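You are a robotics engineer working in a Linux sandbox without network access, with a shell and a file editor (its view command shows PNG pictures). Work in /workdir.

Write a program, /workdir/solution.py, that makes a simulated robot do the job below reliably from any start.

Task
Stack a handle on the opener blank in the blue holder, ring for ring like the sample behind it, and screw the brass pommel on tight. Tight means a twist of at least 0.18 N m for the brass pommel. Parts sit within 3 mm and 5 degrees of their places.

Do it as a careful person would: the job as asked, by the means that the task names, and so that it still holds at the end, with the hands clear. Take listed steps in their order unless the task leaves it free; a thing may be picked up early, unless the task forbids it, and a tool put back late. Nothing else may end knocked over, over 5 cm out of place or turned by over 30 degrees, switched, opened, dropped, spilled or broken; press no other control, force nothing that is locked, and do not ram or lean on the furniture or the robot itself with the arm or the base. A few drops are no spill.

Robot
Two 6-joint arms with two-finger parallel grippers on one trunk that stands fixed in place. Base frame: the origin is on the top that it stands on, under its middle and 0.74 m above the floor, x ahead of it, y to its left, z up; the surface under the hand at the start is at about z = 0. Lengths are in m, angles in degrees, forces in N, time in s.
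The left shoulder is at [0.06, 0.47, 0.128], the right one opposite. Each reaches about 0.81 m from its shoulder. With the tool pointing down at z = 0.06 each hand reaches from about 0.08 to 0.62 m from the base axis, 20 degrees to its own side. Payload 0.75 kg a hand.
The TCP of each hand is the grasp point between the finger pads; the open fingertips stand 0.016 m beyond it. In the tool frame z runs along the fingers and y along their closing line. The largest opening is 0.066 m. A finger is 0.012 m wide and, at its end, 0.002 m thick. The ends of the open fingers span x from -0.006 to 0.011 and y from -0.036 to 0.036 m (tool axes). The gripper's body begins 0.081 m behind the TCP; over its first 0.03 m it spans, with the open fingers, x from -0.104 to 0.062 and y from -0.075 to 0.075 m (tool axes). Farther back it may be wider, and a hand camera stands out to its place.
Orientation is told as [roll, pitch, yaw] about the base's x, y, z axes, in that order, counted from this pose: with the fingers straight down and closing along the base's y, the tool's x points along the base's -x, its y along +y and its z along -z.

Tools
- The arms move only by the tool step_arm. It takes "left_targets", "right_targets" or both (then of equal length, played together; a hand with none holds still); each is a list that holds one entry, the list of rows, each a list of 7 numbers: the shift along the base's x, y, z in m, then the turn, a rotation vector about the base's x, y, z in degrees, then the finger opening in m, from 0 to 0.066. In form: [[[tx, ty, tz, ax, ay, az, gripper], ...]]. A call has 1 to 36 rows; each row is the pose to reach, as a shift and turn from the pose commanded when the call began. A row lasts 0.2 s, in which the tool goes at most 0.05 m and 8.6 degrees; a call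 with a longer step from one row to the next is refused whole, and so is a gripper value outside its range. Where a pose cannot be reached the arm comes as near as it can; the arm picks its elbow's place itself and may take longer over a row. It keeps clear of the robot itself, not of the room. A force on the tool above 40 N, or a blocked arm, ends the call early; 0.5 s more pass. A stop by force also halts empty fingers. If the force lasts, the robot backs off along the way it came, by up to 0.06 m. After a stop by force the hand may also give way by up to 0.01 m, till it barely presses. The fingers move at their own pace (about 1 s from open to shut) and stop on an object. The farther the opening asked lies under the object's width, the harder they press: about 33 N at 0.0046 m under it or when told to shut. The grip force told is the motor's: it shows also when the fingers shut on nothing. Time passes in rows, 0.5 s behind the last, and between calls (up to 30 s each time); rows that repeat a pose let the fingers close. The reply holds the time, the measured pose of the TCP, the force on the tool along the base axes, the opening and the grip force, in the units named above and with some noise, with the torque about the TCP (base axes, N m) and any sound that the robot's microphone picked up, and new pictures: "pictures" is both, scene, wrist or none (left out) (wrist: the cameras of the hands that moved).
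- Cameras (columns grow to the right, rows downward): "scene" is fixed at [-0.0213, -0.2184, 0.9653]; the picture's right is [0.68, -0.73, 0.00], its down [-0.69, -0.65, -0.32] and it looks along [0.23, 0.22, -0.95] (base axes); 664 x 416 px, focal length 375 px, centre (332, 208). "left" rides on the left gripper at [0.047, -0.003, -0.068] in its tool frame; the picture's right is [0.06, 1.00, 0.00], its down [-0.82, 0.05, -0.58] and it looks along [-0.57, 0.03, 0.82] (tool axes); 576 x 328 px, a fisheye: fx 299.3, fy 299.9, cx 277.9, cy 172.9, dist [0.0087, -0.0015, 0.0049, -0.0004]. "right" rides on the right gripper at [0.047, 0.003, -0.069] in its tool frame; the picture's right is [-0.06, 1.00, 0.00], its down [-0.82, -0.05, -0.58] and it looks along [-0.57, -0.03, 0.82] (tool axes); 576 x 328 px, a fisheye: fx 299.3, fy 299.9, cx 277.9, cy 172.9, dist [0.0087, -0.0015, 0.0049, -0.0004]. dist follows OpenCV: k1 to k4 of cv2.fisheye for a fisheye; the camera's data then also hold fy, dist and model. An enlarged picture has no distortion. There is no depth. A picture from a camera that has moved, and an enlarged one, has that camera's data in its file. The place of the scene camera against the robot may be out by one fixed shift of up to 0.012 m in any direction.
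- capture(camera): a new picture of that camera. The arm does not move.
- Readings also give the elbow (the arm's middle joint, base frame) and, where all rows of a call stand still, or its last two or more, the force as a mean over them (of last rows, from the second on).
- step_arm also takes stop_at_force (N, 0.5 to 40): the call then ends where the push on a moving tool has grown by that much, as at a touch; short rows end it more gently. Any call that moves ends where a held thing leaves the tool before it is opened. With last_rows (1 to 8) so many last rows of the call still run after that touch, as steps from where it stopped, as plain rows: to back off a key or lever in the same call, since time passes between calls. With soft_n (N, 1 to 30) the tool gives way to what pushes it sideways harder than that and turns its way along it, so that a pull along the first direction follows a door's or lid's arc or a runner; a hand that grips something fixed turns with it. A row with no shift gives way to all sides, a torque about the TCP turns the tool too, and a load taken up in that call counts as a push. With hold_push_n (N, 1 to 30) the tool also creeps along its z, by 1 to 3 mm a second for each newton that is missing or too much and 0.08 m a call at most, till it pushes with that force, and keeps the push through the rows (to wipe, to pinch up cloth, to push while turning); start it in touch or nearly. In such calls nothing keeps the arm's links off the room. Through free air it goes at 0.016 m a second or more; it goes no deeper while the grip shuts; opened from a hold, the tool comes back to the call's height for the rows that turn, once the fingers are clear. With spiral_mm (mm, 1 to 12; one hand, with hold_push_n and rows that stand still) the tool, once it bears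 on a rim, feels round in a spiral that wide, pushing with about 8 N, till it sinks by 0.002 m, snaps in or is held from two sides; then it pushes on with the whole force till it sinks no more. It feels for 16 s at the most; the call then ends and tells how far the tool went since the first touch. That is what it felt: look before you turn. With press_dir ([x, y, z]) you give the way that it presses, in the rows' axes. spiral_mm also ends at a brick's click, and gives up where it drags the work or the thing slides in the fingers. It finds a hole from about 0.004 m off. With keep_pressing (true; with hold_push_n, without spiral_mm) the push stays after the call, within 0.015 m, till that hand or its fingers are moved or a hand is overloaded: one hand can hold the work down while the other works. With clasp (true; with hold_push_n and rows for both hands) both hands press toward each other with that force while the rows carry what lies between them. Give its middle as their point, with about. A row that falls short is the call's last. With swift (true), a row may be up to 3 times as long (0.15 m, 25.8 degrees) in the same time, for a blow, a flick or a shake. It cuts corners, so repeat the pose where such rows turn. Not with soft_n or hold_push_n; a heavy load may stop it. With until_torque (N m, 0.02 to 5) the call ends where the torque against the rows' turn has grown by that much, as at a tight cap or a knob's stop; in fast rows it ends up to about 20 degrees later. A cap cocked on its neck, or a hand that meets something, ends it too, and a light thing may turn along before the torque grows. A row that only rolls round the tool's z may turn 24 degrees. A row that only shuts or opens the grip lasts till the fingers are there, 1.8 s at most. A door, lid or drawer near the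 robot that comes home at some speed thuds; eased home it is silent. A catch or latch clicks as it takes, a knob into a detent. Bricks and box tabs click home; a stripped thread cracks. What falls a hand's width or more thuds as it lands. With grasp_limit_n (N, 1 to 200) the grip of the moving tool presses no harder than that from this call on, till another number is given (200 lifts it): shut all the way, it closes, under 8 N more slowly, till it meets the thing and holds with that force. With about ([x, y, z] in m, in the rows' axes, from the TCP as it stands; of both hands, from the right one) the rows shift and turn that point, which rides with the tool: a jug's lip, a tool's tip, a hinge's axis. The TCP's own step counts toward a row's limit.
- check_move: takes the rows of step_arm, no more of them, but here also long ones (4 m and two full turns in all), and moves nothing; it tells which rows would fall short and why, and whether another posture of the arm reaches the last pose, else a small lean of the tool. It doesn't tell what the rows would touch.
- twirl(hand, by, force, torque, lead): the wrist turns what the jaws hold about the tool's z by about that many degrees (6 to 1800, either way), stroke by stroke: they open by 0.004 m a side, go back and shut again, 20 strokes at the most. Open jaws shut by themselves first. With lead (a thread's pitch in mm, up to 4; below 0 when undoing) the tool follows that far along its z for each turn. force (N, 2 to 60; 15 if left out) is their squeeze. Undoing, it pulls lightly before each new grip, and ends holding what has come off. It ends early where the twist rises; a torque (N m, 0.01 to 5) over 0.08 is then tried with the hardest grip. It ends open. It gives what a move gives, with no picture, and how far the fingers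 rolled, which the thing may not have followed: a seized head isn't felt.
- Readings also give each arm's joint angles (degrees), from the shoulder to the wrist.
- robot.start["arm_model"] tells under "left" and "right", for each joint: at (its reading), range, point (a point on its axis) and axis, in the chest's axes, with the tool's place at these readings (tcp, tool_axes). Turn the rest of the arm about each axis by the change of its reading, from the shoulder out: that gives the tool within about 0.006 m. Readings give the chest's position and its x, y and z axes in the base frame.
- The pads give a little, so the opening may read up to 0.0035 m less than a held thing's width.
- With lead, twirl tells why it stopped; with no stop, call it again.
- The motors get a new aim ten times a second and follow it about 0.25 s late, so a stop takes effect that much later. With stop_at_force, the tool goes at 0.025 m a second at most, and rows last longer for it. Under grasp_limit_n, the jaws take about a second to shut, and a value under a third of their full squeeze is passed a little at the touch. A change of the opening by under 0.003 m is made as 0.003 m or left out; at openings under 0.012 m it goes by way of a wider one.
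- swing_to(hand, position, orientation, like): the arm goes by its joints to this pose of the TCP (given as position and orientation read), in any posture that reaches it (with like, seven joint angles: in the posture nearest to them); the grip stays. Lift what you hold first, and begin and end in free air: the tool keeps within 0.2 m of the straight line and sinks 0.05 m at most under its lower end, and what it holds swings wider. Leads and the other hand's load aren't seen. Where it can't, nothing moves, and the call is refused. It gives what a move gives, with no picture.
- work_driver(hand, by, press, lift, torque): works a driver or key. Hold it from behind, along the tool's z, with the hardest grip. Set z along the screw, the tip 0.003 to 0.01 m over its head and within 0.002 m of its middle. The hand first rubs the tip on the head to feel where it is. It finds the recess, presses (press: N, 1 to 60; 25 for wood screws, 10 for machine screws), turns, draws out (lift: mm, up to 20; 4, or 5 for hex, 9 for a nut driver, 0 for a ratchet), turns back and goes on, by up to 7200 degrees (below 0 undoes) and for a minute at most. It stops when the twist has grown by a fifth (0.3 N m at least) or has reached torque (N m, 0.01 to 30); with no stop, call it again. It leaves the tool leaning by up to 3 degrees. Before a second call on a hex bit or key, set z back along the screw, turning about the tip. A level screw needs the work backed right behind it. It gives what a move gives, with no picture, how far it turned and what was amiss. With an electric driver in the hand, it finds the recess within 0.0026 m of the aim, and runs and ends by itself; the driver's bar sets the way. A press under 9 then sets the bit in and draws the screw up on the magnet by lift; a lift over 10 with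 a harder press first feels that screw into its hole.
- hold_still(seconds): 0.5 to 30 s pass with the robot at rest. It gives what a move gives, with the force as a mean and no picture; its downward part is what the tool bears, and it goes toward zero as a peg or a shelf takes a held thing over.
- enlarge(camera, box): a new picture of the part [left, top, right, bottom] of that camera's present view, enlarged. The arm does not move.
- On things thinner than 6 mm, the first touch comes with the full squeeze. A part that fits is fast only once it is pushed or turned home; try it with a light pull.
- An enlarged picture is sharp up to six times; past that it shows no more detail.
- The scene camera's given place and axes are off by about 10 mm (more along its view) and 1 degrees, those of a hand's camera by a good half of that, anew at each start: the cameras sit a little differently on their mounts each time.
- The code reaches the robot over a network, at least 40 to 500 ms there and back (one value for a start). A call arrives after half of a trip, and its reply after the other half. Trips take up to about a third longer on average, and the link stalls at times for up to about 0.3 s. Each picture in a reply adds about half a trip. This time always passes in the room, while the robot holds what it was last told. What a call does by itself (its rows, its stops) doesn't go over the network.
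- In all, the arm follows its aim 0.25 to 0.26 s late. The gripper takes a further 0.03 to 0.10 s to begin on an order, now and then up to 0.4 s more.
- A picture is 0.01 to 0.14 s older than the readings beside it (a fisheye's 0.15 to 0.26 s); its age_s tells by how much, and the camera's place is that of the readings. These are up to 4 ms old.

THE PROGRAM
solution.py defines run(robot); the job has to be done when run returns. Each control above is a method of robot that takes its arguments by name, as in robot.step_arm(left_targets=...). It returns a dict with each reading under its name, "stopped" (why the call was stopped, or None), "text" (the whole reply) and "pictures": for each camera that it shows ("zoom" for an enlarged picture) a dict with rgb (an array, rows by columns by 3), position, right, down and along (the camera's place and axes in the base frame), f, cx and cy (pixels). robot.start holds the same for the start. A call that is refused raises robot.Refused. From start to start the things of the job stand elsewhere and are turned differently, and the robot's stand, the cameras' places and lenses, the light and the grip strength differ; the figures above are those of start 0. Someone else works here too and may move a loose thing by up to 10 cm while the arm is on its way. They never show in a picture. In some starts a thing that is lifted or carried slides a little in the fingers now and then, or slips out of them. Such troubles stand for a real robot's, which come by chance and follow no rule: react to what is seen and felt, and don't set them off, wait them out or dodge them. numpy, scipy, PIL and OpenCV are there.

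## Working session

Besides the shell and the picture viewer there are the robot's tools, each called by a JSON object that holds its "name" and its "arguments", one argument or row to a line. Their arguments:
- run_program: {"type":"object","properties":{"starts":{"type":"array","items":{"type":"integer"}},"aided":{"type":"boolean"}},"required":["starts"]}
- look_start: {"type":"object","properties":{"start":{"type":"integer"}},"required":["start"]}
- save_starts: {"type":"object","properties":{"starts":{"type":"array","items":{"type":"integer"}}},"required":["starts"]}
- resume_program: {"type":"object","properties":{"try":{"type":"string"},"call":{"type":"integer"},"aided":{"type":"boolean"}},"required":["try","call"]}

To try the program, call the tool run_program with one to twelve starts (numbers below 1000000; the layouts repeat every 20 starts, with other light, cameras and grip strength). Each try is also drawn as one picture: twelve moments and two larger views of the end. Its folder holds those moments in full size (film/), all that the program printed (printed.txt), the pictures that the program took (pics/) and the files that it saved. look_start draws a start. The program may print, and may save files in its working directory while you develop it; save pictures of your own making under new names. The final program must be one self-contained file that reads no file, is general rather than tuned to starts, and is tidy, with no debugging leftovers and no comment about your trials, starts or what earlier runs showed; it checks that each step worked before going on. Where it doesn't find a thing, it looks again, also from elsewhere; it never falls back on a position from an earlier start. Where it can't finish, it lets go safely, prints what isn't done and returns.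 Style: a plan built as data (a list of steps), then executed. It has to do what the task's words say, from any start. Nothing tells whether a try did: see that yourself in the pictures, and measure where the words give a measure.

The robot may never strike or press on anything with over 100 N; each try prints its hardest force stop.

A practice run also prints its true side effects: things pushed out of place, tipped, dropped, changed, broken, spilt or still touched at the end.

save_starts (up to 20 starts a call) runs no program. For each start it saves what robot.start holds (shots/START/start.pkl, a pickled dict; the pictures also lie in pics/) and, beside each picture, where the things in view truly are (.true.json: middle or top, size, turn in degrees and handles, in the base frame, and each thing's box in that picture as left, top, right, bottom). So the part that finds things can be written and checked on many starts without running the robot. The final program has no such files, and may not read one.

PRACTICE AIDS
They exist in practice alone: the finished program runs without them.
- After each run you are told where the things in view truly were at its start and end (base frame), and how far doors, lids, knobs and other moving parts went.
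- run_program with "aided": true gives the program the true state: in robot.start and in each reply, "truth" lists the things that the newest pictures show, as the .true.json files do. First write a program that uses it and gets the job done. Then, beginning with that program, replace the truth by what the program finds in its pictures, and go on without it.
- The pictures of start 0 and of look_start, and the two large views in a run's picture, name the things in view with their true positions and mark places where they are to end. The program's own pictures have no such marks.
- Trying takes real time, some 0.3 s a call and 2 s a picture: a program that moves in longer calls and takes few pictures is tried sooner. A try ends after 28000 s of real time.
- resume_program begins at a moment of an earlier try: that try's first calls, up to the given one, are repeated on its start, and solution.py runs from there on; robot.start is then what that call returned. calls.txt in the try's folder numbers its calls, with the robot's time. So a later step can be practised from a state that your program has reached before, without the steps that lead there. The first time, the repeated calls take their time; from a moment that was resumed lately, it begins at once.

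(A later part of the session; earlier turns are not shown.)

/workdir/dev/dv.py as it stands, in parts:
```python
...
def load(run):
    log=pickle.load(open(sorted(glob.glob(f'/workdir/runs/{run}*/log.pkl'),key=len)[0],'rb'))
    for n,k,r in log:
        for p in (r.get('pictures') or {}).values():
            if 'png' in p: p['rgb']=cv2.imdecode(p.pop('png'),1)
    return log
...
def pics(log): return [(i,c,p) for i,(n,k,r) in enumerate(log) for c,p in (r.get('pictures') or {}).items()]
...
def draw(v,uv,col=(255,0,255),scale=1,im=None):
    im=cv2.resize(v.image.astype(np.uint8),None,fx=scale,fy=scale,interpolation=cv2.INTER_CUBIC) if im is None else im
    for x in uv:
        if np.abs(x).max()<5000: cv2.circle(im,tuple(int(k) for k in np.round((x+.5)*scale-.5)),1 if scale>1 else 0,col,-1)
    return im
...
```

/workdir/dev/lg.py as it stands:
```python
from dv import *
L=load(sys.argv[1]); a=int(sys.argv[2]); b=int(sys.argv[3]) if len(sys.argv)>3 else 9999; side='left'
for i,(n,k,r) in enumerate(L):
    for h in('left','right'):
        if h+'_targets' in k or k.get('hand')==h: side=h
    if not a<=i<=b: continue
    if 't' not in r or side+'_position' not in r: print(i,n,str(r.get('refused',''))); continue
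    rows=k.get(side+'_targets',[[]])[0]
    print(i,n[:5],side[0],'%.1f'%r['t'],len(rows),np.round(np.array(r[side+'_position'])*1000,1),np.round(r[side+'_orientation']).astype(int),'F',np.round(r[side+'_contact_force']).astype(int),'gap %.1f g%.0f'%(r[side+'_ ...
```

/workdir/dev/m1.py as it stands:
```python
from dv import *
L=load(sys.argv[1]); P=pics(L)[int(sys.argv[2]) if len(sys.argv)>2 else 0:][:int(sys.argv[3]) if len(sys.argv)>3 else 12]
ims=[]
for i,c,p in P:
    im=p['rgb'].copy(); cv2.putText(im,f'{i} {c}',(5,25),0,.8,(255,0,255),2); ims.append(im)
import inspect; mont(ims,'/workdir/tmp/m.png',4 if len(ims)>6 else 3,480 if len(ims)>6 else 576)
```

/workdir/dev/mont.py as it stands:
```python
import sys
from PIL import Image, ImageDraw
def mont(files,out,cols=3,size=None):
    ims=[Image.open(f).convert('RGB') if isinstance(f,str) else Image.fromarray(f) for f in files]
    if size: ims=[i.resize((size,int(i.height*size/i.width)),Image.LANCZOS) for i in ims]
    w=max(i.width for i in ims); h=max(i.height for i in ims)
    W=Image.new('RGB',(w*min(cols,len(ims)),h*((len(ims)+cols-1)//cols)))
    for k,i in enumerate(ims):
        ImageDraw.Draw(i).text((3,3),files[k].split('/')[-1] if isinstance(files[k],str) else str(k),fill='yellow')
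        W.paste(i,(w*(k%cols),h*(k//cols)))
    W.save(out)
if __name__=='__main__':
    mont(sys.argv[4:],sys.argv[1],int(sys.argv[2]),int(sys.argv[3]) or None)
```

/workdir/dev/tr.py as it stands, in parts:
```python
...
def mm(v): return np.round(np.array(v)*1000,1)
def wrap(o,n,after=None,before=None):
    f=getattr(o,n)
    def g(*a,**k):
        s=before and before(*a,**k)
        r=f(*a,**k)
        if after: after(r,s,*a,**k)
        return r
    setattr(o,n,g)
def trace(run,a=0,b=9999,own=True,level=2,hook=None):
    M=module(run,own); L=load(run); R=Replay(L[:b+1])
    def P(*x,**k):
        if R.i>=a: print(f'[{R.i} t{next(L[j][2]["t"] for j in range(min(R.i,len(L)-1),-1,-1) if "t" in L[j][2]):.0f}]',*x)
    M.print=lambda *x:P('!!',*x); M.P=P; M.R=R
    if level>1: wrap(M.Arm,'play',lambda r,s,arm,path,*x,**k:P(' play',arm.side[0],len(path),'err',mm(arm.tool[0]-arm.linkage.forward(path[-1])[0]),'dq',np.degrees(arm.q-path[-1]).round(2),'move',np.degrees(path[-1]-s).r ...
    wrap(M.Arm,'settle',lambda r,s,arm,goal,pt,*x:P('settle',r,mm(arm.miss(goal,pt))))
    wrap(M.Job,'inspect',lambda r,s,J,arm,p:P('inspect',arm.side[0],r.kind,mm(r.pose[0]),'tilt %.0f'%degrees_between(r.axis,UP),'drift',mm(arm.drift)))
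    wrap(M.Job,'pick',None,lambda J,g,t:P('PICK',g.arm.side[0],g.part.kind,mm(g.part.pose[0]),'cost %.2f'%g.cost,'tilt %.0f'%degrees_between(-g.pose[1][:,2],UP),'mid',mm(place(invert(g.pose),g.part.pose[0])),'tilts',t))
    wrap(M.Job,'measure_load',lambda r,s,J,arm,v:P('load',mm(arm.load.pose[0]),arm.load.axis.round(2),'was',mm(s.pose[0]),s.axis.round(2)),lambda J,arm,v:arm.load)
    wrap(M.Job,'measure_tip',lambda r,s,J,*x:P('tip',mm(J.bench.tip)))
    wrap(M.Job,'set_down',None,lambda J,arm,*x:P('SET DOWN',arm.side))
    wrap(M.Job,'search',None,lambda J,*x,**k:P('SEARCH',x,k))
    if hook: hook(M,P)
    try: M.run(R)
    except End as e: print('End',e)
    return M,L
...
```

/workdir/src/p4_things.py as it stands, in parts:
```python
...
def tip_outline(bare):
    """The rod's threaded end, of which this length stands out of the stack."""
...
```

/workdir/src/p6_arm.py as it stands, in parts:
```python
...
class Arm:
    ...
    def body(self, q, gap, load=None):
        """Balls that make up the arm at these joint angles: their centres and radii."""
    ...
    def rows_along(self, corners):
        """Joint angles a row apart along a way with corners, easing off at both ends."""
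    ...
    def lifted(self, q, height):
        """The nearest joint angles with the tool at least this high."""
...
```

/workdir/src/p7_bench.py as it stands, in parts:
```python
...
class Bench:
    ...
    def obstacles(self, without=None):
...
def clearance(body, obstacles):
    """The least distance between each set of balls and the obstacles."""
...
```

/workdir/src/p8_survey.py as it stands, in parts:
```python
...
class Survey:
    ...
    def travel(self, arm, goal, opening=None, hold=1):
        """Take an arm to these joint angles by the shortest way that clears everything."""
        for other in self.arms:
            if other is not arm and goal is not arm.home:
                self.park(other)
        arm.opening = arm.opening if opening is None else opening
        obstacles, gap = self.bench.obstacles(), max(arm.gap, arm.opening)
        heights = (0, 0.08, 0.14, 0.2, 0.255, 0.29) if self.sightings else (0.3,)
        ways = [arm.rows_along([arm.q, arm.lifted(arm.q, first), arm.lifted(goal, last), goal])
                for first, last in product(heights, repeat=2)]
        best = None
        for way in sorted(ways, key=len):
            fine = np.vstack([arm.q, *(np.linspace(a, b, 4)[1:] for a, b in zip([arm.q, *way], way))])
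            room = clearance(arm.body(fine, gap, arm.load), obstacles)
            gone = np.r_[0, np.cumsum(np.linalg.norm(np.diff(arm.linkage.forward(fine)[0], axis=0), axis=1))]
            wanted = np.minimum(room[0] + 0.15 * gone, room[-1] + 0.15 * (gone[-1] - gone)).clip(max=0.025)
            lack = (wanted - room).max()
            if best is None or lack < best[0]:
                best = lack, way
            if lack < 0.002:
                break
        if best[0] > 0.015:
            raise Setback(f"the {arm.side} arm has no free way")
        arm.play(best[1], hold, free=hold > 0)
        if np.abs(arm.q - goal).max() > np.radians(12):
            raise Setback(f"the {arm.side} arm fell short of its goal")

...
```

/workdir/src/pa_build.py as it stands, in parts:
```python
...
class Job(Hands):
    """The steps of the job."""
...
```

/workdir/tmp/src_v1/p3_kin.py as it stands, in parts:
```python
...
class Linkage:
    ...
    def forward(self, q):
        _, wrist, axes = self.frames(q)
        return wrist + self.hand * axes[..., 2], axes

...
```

```bash
cd /workdir; python3 - <<'E'
import sys; sys.path.insert(0,'dev')
from dv import *
L=load('016_start1'); print([i for i,c,p in pics(L)])
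E
python3 dev/m1.py 016_start1 19 12; python3 dev/lg.py 016_start1 73 102
```

```text
[0, 0, 0, 4, 6, 9, 11, 13, 16, 18, 20, 22, 24, 27, 33, 40, 43, 50, 55, 58, 66, 72, 76, 87, 93, 96, 101]
73 step_ l 120.9 2 [ 85.   74.3 125.5] [  2 -22 -73] F [ 0 -7 -2] gap 40.5 g0  []
74 step_ l 125.5 18 [273.3 469.5 318.1] [ 0 -2 -1] F [5 0 4] gap 40.5 g0  []
75 step_ r 129.7 17 [  21.9 -202.    65.2] [ -3 -20 101] F [2 1 4] gap 42.0 g0  []
76 enlarge 
77 step_ r 131.9 5 [  15.7 -191.6   34.4] [ -1 -20 101] F [1 1 5] gap 42.0 g0  []
78 step_ r 132.8 1 [  15.5 -191.    32.9] [ -1 -20 101] F [-1  1  5] gap 42.0 g0  []
79 step_ r 134.1 1 [  15.6 -191.2   32.2] [ -1 -20 101] F [ 0 -1  9] gap 24.9 g23  []
80 step_ r 135.6 4 [  16.2 -191.3   62.7] [ -2 -20 101] F [ 0  0 -6] gap 24.9 g23  []
81 step_ r 139.2 11 [ 222.4 -184.6   43.6] [ -2 -20  63] F [-1  1  4] gap 24.9 g22  []
82 step_ r 140.4 3 [ 222.7 -181.7   23.6] [ -2 -20  63] F [0 1 4] gap 24.9 g23  []
83 step_ r 142.1 5 [ 221.6 -179.2   17.3] [ -2 -21  63] F [-1 -5 21] gap 24.9 g23  []
84 step_ r 144.5 1 [ 221.1 -178.8   17.4] [ -1 -21  62] F [0 2 0] gap 41.9 g0  []
85 step_ r 145.8 3 [ 216.8 -189.5   50.7] [ -2 -21  62] F [ 1  2 -4] gap 41.9 g0  []
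86 step_ r 148.9 7 [  81.5 -254.6   67. ] [ -2 -21  87] F [2 8 1] gap 41.9 g0  []
87 enlarge 
88 step_ r 151.4 6 [  81.1 -244.3   34.2] [ -2 -20  87] F [1 1 5] gap 41.9 g0  []
89 step_ r 152.3 1 [  81.5 -243.8   32.3] [ -2 -20  87] F [0 0 5] gap 41.9 g0  []
90 step_ r 153.6 1 [  81.5 -244.1   31.9] [ -2 -20  87] F [ 0 -2  8] gap 24.5 g23  []
91 step_ r 155.1 4 [  83.1 -243.5   62.1] [ -2 -20  86] F [ 0  0 -7] gap 24.5 g23  []
92 step_ r 159.3 16 [109.3  53.  213.9] [ -1 -17 134] F [ -3 -13  -5] gap 24.5 g23  []
93 enlarge 
94 step_ r 161.4 5 [101.3  52.7 202.5] [ -2 -18 136] F [ 4 12 10] gap 24.5 g22  []
95 step_ r 163.1 5 [102.2  51.8 197.3] [  0 -16 135] F [ -2 -11  -5] gap 24.5 g23  []
96 enlarge 
97 step_ r 165.0 4 [102.6  51.4 181.4] [ -1 -17 135] F [ 1 13  4] gap 24.5 g23  []
98 step_ r 166.5 4 [102.5  51.7 173. ] [ -2 -17 136] F [ 3 13  3] gap 24.5 g23  []
99 step_ r 168.8 8 [101.4  52.  110.4] [ -2 -19 137] F [ 1 -2 23] gap 24.5 g23  []
100 step_ r 169.9 1 [103.6  50.7  94.7] [ -2 -18 137] F [0 0 8] gap 39.5 g0  []
101 enlarge 
102 step_ r 171.3 2 [126.5  27.5 122.9] [ -3 -19 137] F [ 2 10  0] gap 39.5 g0  []
```

View /workdir/tmp/m.png

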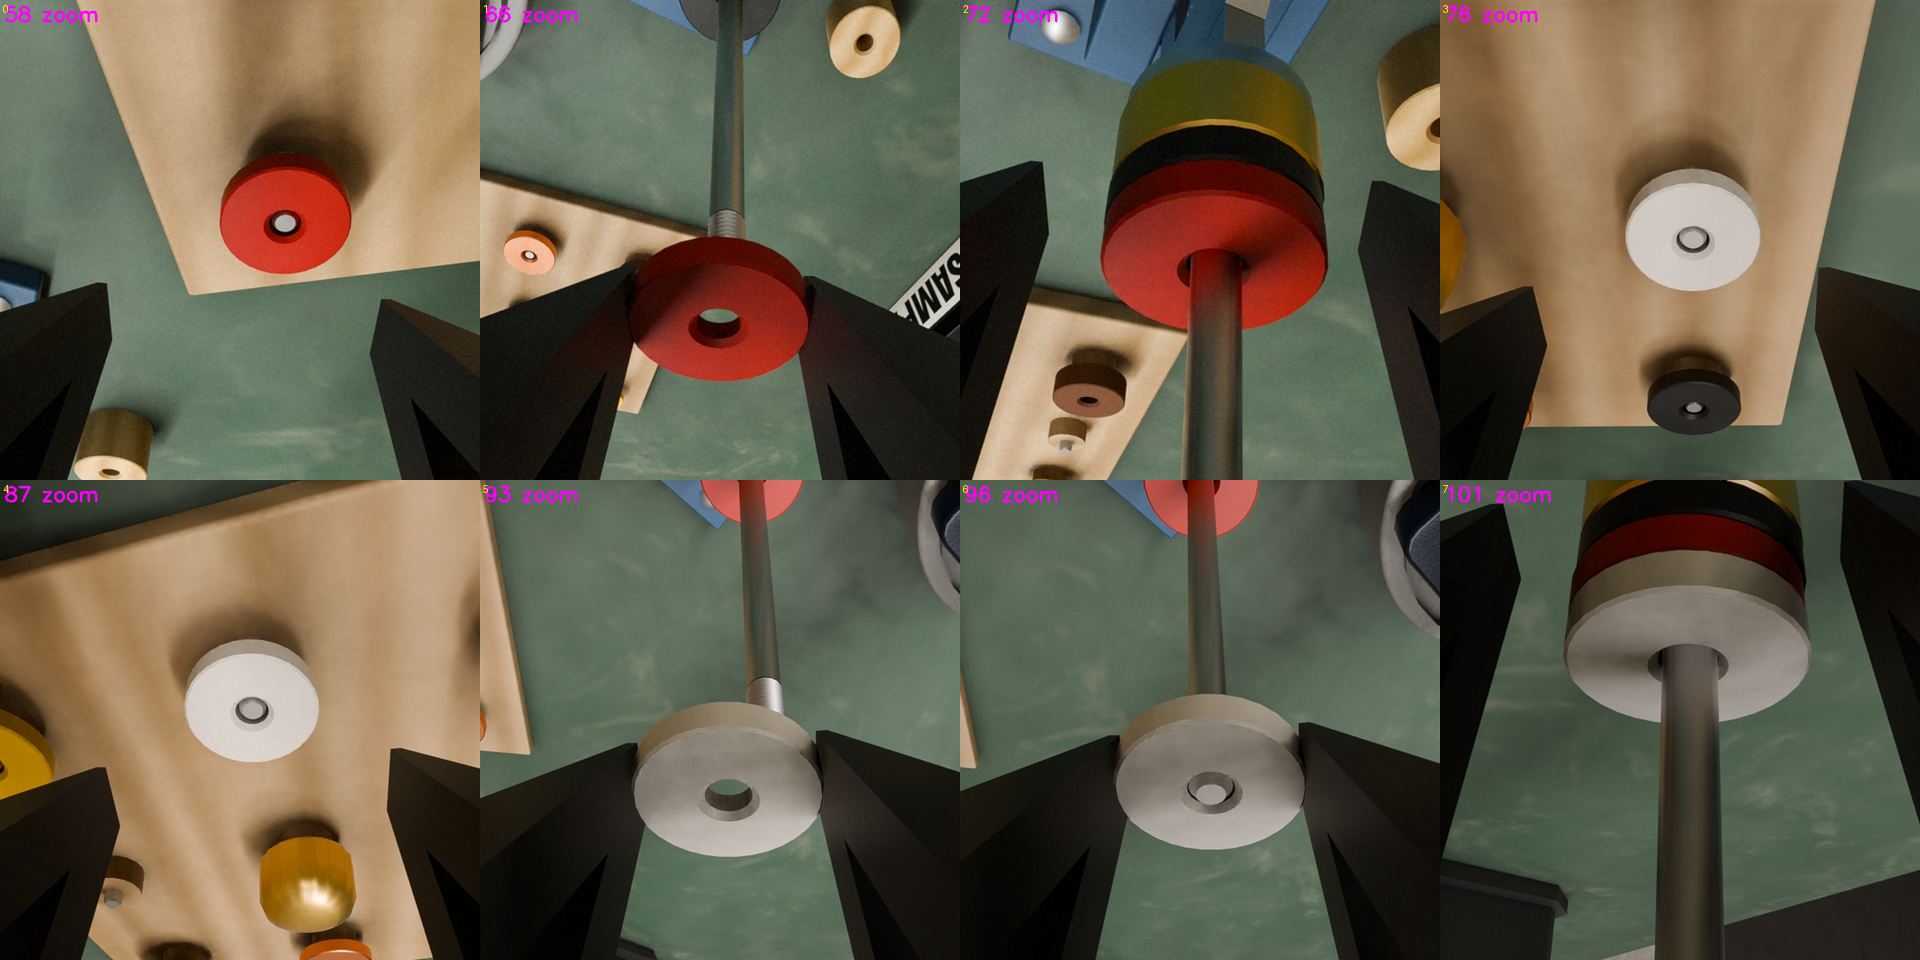

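View /workdir/runs/016_start1/film.png

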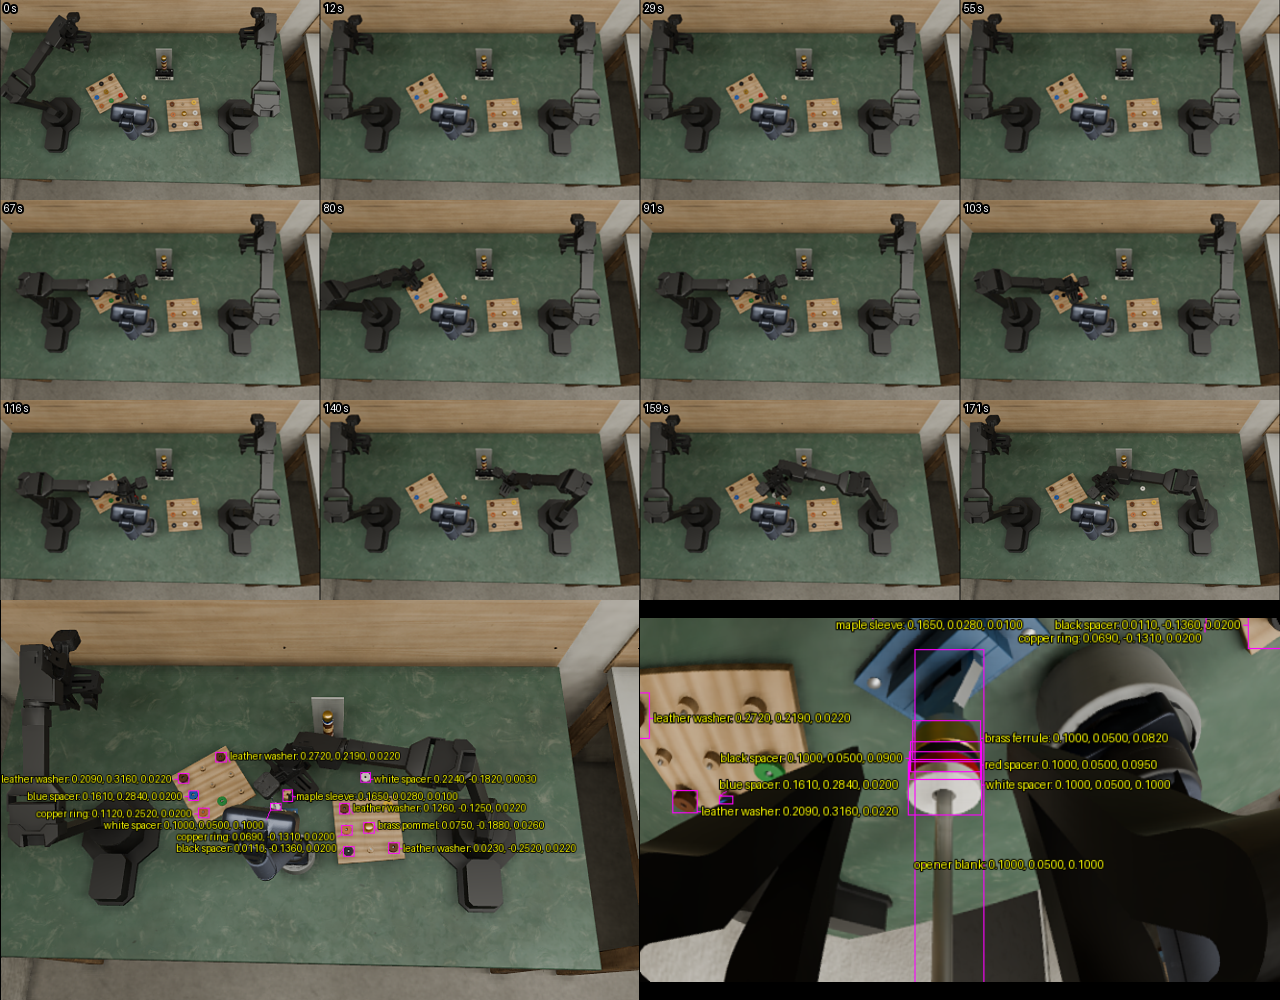

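```bash
cd /workdir; cat > dev/tp1.py <<'E'
from tr import *
ims=[]
def hook(M,P):
    def aft(r,s,J,v):
        o=M.tip_outline(M.ROD_TOP-J.bench.stack_top)
        im=draw(v,v.trace(o,(J.bench.tip,np.eye(3)))[1]); im=draw(v,v.trace(o,(s,np.eye(3)))[1],(0,255,255),im=im)
        cv2.putText(im,f'{M.R.i} {mm(J.bench.tip)}',(5,25),0,.7,(255,0,255),2); ims.append(im)
    wrap(M.Job,'measure_tip',aft,lambda J,v:J.bench.tip.copy())
    tv=M.Job.travel
    def travel(J,arm,goal,*a,**k):
        try: return tv(J,arm,goal,*a,**k)
        except M.Setback as e:
            if 'free way' in str(e) and not hasattr(M,'seen%d'%M.R.i):
                setattr(M,'seen%d'%M.R.i,1); ob=J.bench.obstacles(); P('q',np.degrees(arm.q).round(),'goal',np.degrees(goal).round())
                way=arm.rows_along([arm.q,arm.lifted(arm.q,.255),arm.lifted(goal,.255),goal]); B=arm.body(way,.04,arm.load)
                C=np.array([M.clearance(B,[o]) for o in ob]); 
                for j in range(len(way)): P(j,mm(arm.linkage.forward(way[j])[0]),np.degrees(way[j]).round(),mm(C[:,j].min()),C[:,j].argmin())
            raise
    M.Job.travel=travel
trace(sys.argv[1],0,9999,level=1,hook=hook)
mont(ims,'/workdir/tmp/m.png',4,480)
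E
python3 dev/tp1.py 016_start1 | grep -v "PICK\|inspect\|!!" | cut -c1-200
```

```text
[28 t60] settle True [-0.7 -0.  -0.1]
[33 t67] load [2.4 0.5 6.9] [-0.34 -0.   -0.94] was [3.  0.  6.9] [-0.34 -0.   -0.94]
[33 t67] tip [100.   56.2 184.8]
[36 t71] settle True [-0.  -0.6 -0.4]
[45 t83] settle True [ 0.3  0.2 -0.5]
[50 t90] load [ 3.1  0.5 11.2] [-0.34 -0.   -0.94] was [ 3.6  0.  11.3] [-0.34 -0.   -0.94]
[50 t90] tip [ 99.7  56.2 184.8]
[51 t92] settle True [-0.  -0.6 -1.8]
[61 t105] settle True [ 0.3 -1.   0.1]
[66 t112] load [ 3.7  0.5 11.3] [-0.34 -0.   -0.94] was [ 4.2 -0.  11.5] [-0.34 -0.   -0.94]
[66 t112] tip [100.   55.5 184.1]
[68 t114] settle True [-0.7  0.1  0.7]
[77 t132] settle True [-1.  -1.1 -0.3]
[80 t136] q [100. -16. 143.  -3.  33.   1.] goal [ 80.  27.  54.  13.  88. -54.]
[80 t136] 0 [  10.2 -185.1   80.6] [100. -17. 140.  -3.  37.   1.] 31.6 9
[80 t136] 1 [   8.6 -176.4  117.8] [100. -19. 134.  -3.  46.   2.] 69.3 9
[80 t136] 2 [   8.1 -173.5  157. ] [100. -22. 128.  -3.  54.   2.] 69.9 2
[80 t136] 3 [   8.6 -176.4  196.2] [100. -24. 122.  -3.  62.   2.] 72.8 2
[80 t136] 4 [  10.1 -184.8  234.7] [100. -26. 116.  -3.  70.   2.] 81.1 2
[80 t136] 5 [  11.7 -176.5  262.2] [ 99. -24. 110.  -2.  75.  -1.] 71.9 2
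[80 t136] 6 [  14.4 -143.   274.9] [ 96. -17. 101.  -0.  78.  -8.] 37.1 2
[80 t136] 7 [  19.8 -109.2  283.5] [ 94. -10.  93.   2.  81. -14.] 2.9 2
[80 t136] 8 [ 28.  -75.7 287.8] [ 91.  -3.  84.   4.  83. -21.] -29.4 2
[80 t136] 9 [ 39.1 -43.2 287.9] [ 89.   4.  76.   6.  86. -28.] -45.1 2
[80 t136] 10 [ 52.8 -12.6 283.9] [ 86.  10.  67.   8.  88. -34.] -21.0 2
[80 t136] 11 [ 69.1  15.6 276.1] [ 84.  17.  59.  10.  91. -41.] -2.7 2
[80 t136] 12 [ 87.5  40.6 264.5] [ 81.  24.  50.  12.  93. -47.] 8.3 2
[80 t136] 13 [100.6  55.5 245.7] [ 80.  28.  48.  13.  93. -52.] 23.5 2
[80 t136] 14 [100.6  55.4 230.4] [ 80.  27.  52.  13.  89. -53.] 10.8 31
[80 t136] 15 [100.6  55.  223.3] [ 80.  27.  54.  13.  88. -54.] 3.8 31
[80 t136] SET DOWN right
[88 t151] settle True [ 0.2 -1.4 -0.8]
[93 t159] load [ 2.7  0.4 11.8] [-0.34  0.01 -0.94] was [ 2.6  0.  11.4] [-0.34  0.   -0.94]
[93 t159] tip [ 93.6  54.4 170.7]
[94 t161] settle False [-1.1  1.6 13.2]
[96 t163] load [ 2.7  0.4 11.7] [-0.34  0.   -0.94] was [ 2.7  0.4 11.8] [-0.34  0.01 -0.94]
[96 t163] tip [ 93.1  54.3 164.1]
[97 t165] settle True [ 0.7 -0.2 -1.4]
[102 t171] q [ 76.  22.  82.  17.  65. -66.] goal [101. -32. 155.  -3.  37.   2.]
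[102 t171] 0 [120.5  34.1 142.2] [ 76.  22.  78.  16.  68. -65.] 26.6 31
[102 t171] 1 [120.6  37.6 180.3] [ 76.  22.  71.  16.  75. -62.] 23.3 31
[102 t171] 2 [120.6  36.3 218.6] [ 76.  21.  64.  15.  82. -60.] 27.6 31
[102 t171] 3 [119.6  29.7 255.6] [ 77.  21.  58.  15.  89. -57.] 41.8 2
[102 t171] 4 [ 97.3   2.9 271.4] [ 79.  14.  65.  13.  88. -51.] 12.9 2
[102 t171] 5 [ 77.2 -27.3 283.6] [ 82.   7.  72.  11.  87. -44.] -12.6 2
[102 t171] 6 [ 59.6 -60.3 291.9] [ 85.   0.  79.   9.  86. -38.] -21.4 2
[102 t171] 7 [ 45.1 -95.4 296. ] [ 87.  -7.  87.   7.  84. -31.] -2.1 2
[102 t171] 8 [  33.8 -131.9  295.6] [ 90. -14.  94.   4.  83. -24.] 29.7 2
[102 t171] 9 [  25.9 -169.   290.5] [ 93. -22. 102.   2.  82. -17.] 65.2 2
[102 t171] 10 [  21.6 -205.7  280.5] [ 96. -29. 109.   0.  81. -10.] 100.0 0
[102 t171] 11 [  20.6 -240.9  265.7] [ 99. -37. 117.  -2.  80.  -3.] 100.0 0
[102 t171] 12 [  20.4 -254.5  239.7] [101. -40. 124.  -3.  76.   2.] 100.0 0
[102 t171] 13 [  18.7 -245.1  202.7] [101. -39. 131.  -3.  68.   2.] 100.0 0
[102 t171] 14 [  17.9 -241.1  164.6] [101. -37. 137.  -3.  60.   2.] 87.7 6
[102 t171] 15 [  18.3 -242.9  127.1] [101. -35. 143.  -3.  52.   2.] 69.4 6
[102 t171] 16 [  19.6 -250.3   91.2] [101. -33. 150.  -3.  43.   2.] 47.8 45
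[102 t171] 17 [  20.8 -256.7   72.4] [101. -32. 153.  -3.  39.   2.] 30.1 45
[102 t171] 18 [  21.4 -260.1   64.2] [101. -32. 155.  -3.  37.   2.] 23.4 45
```

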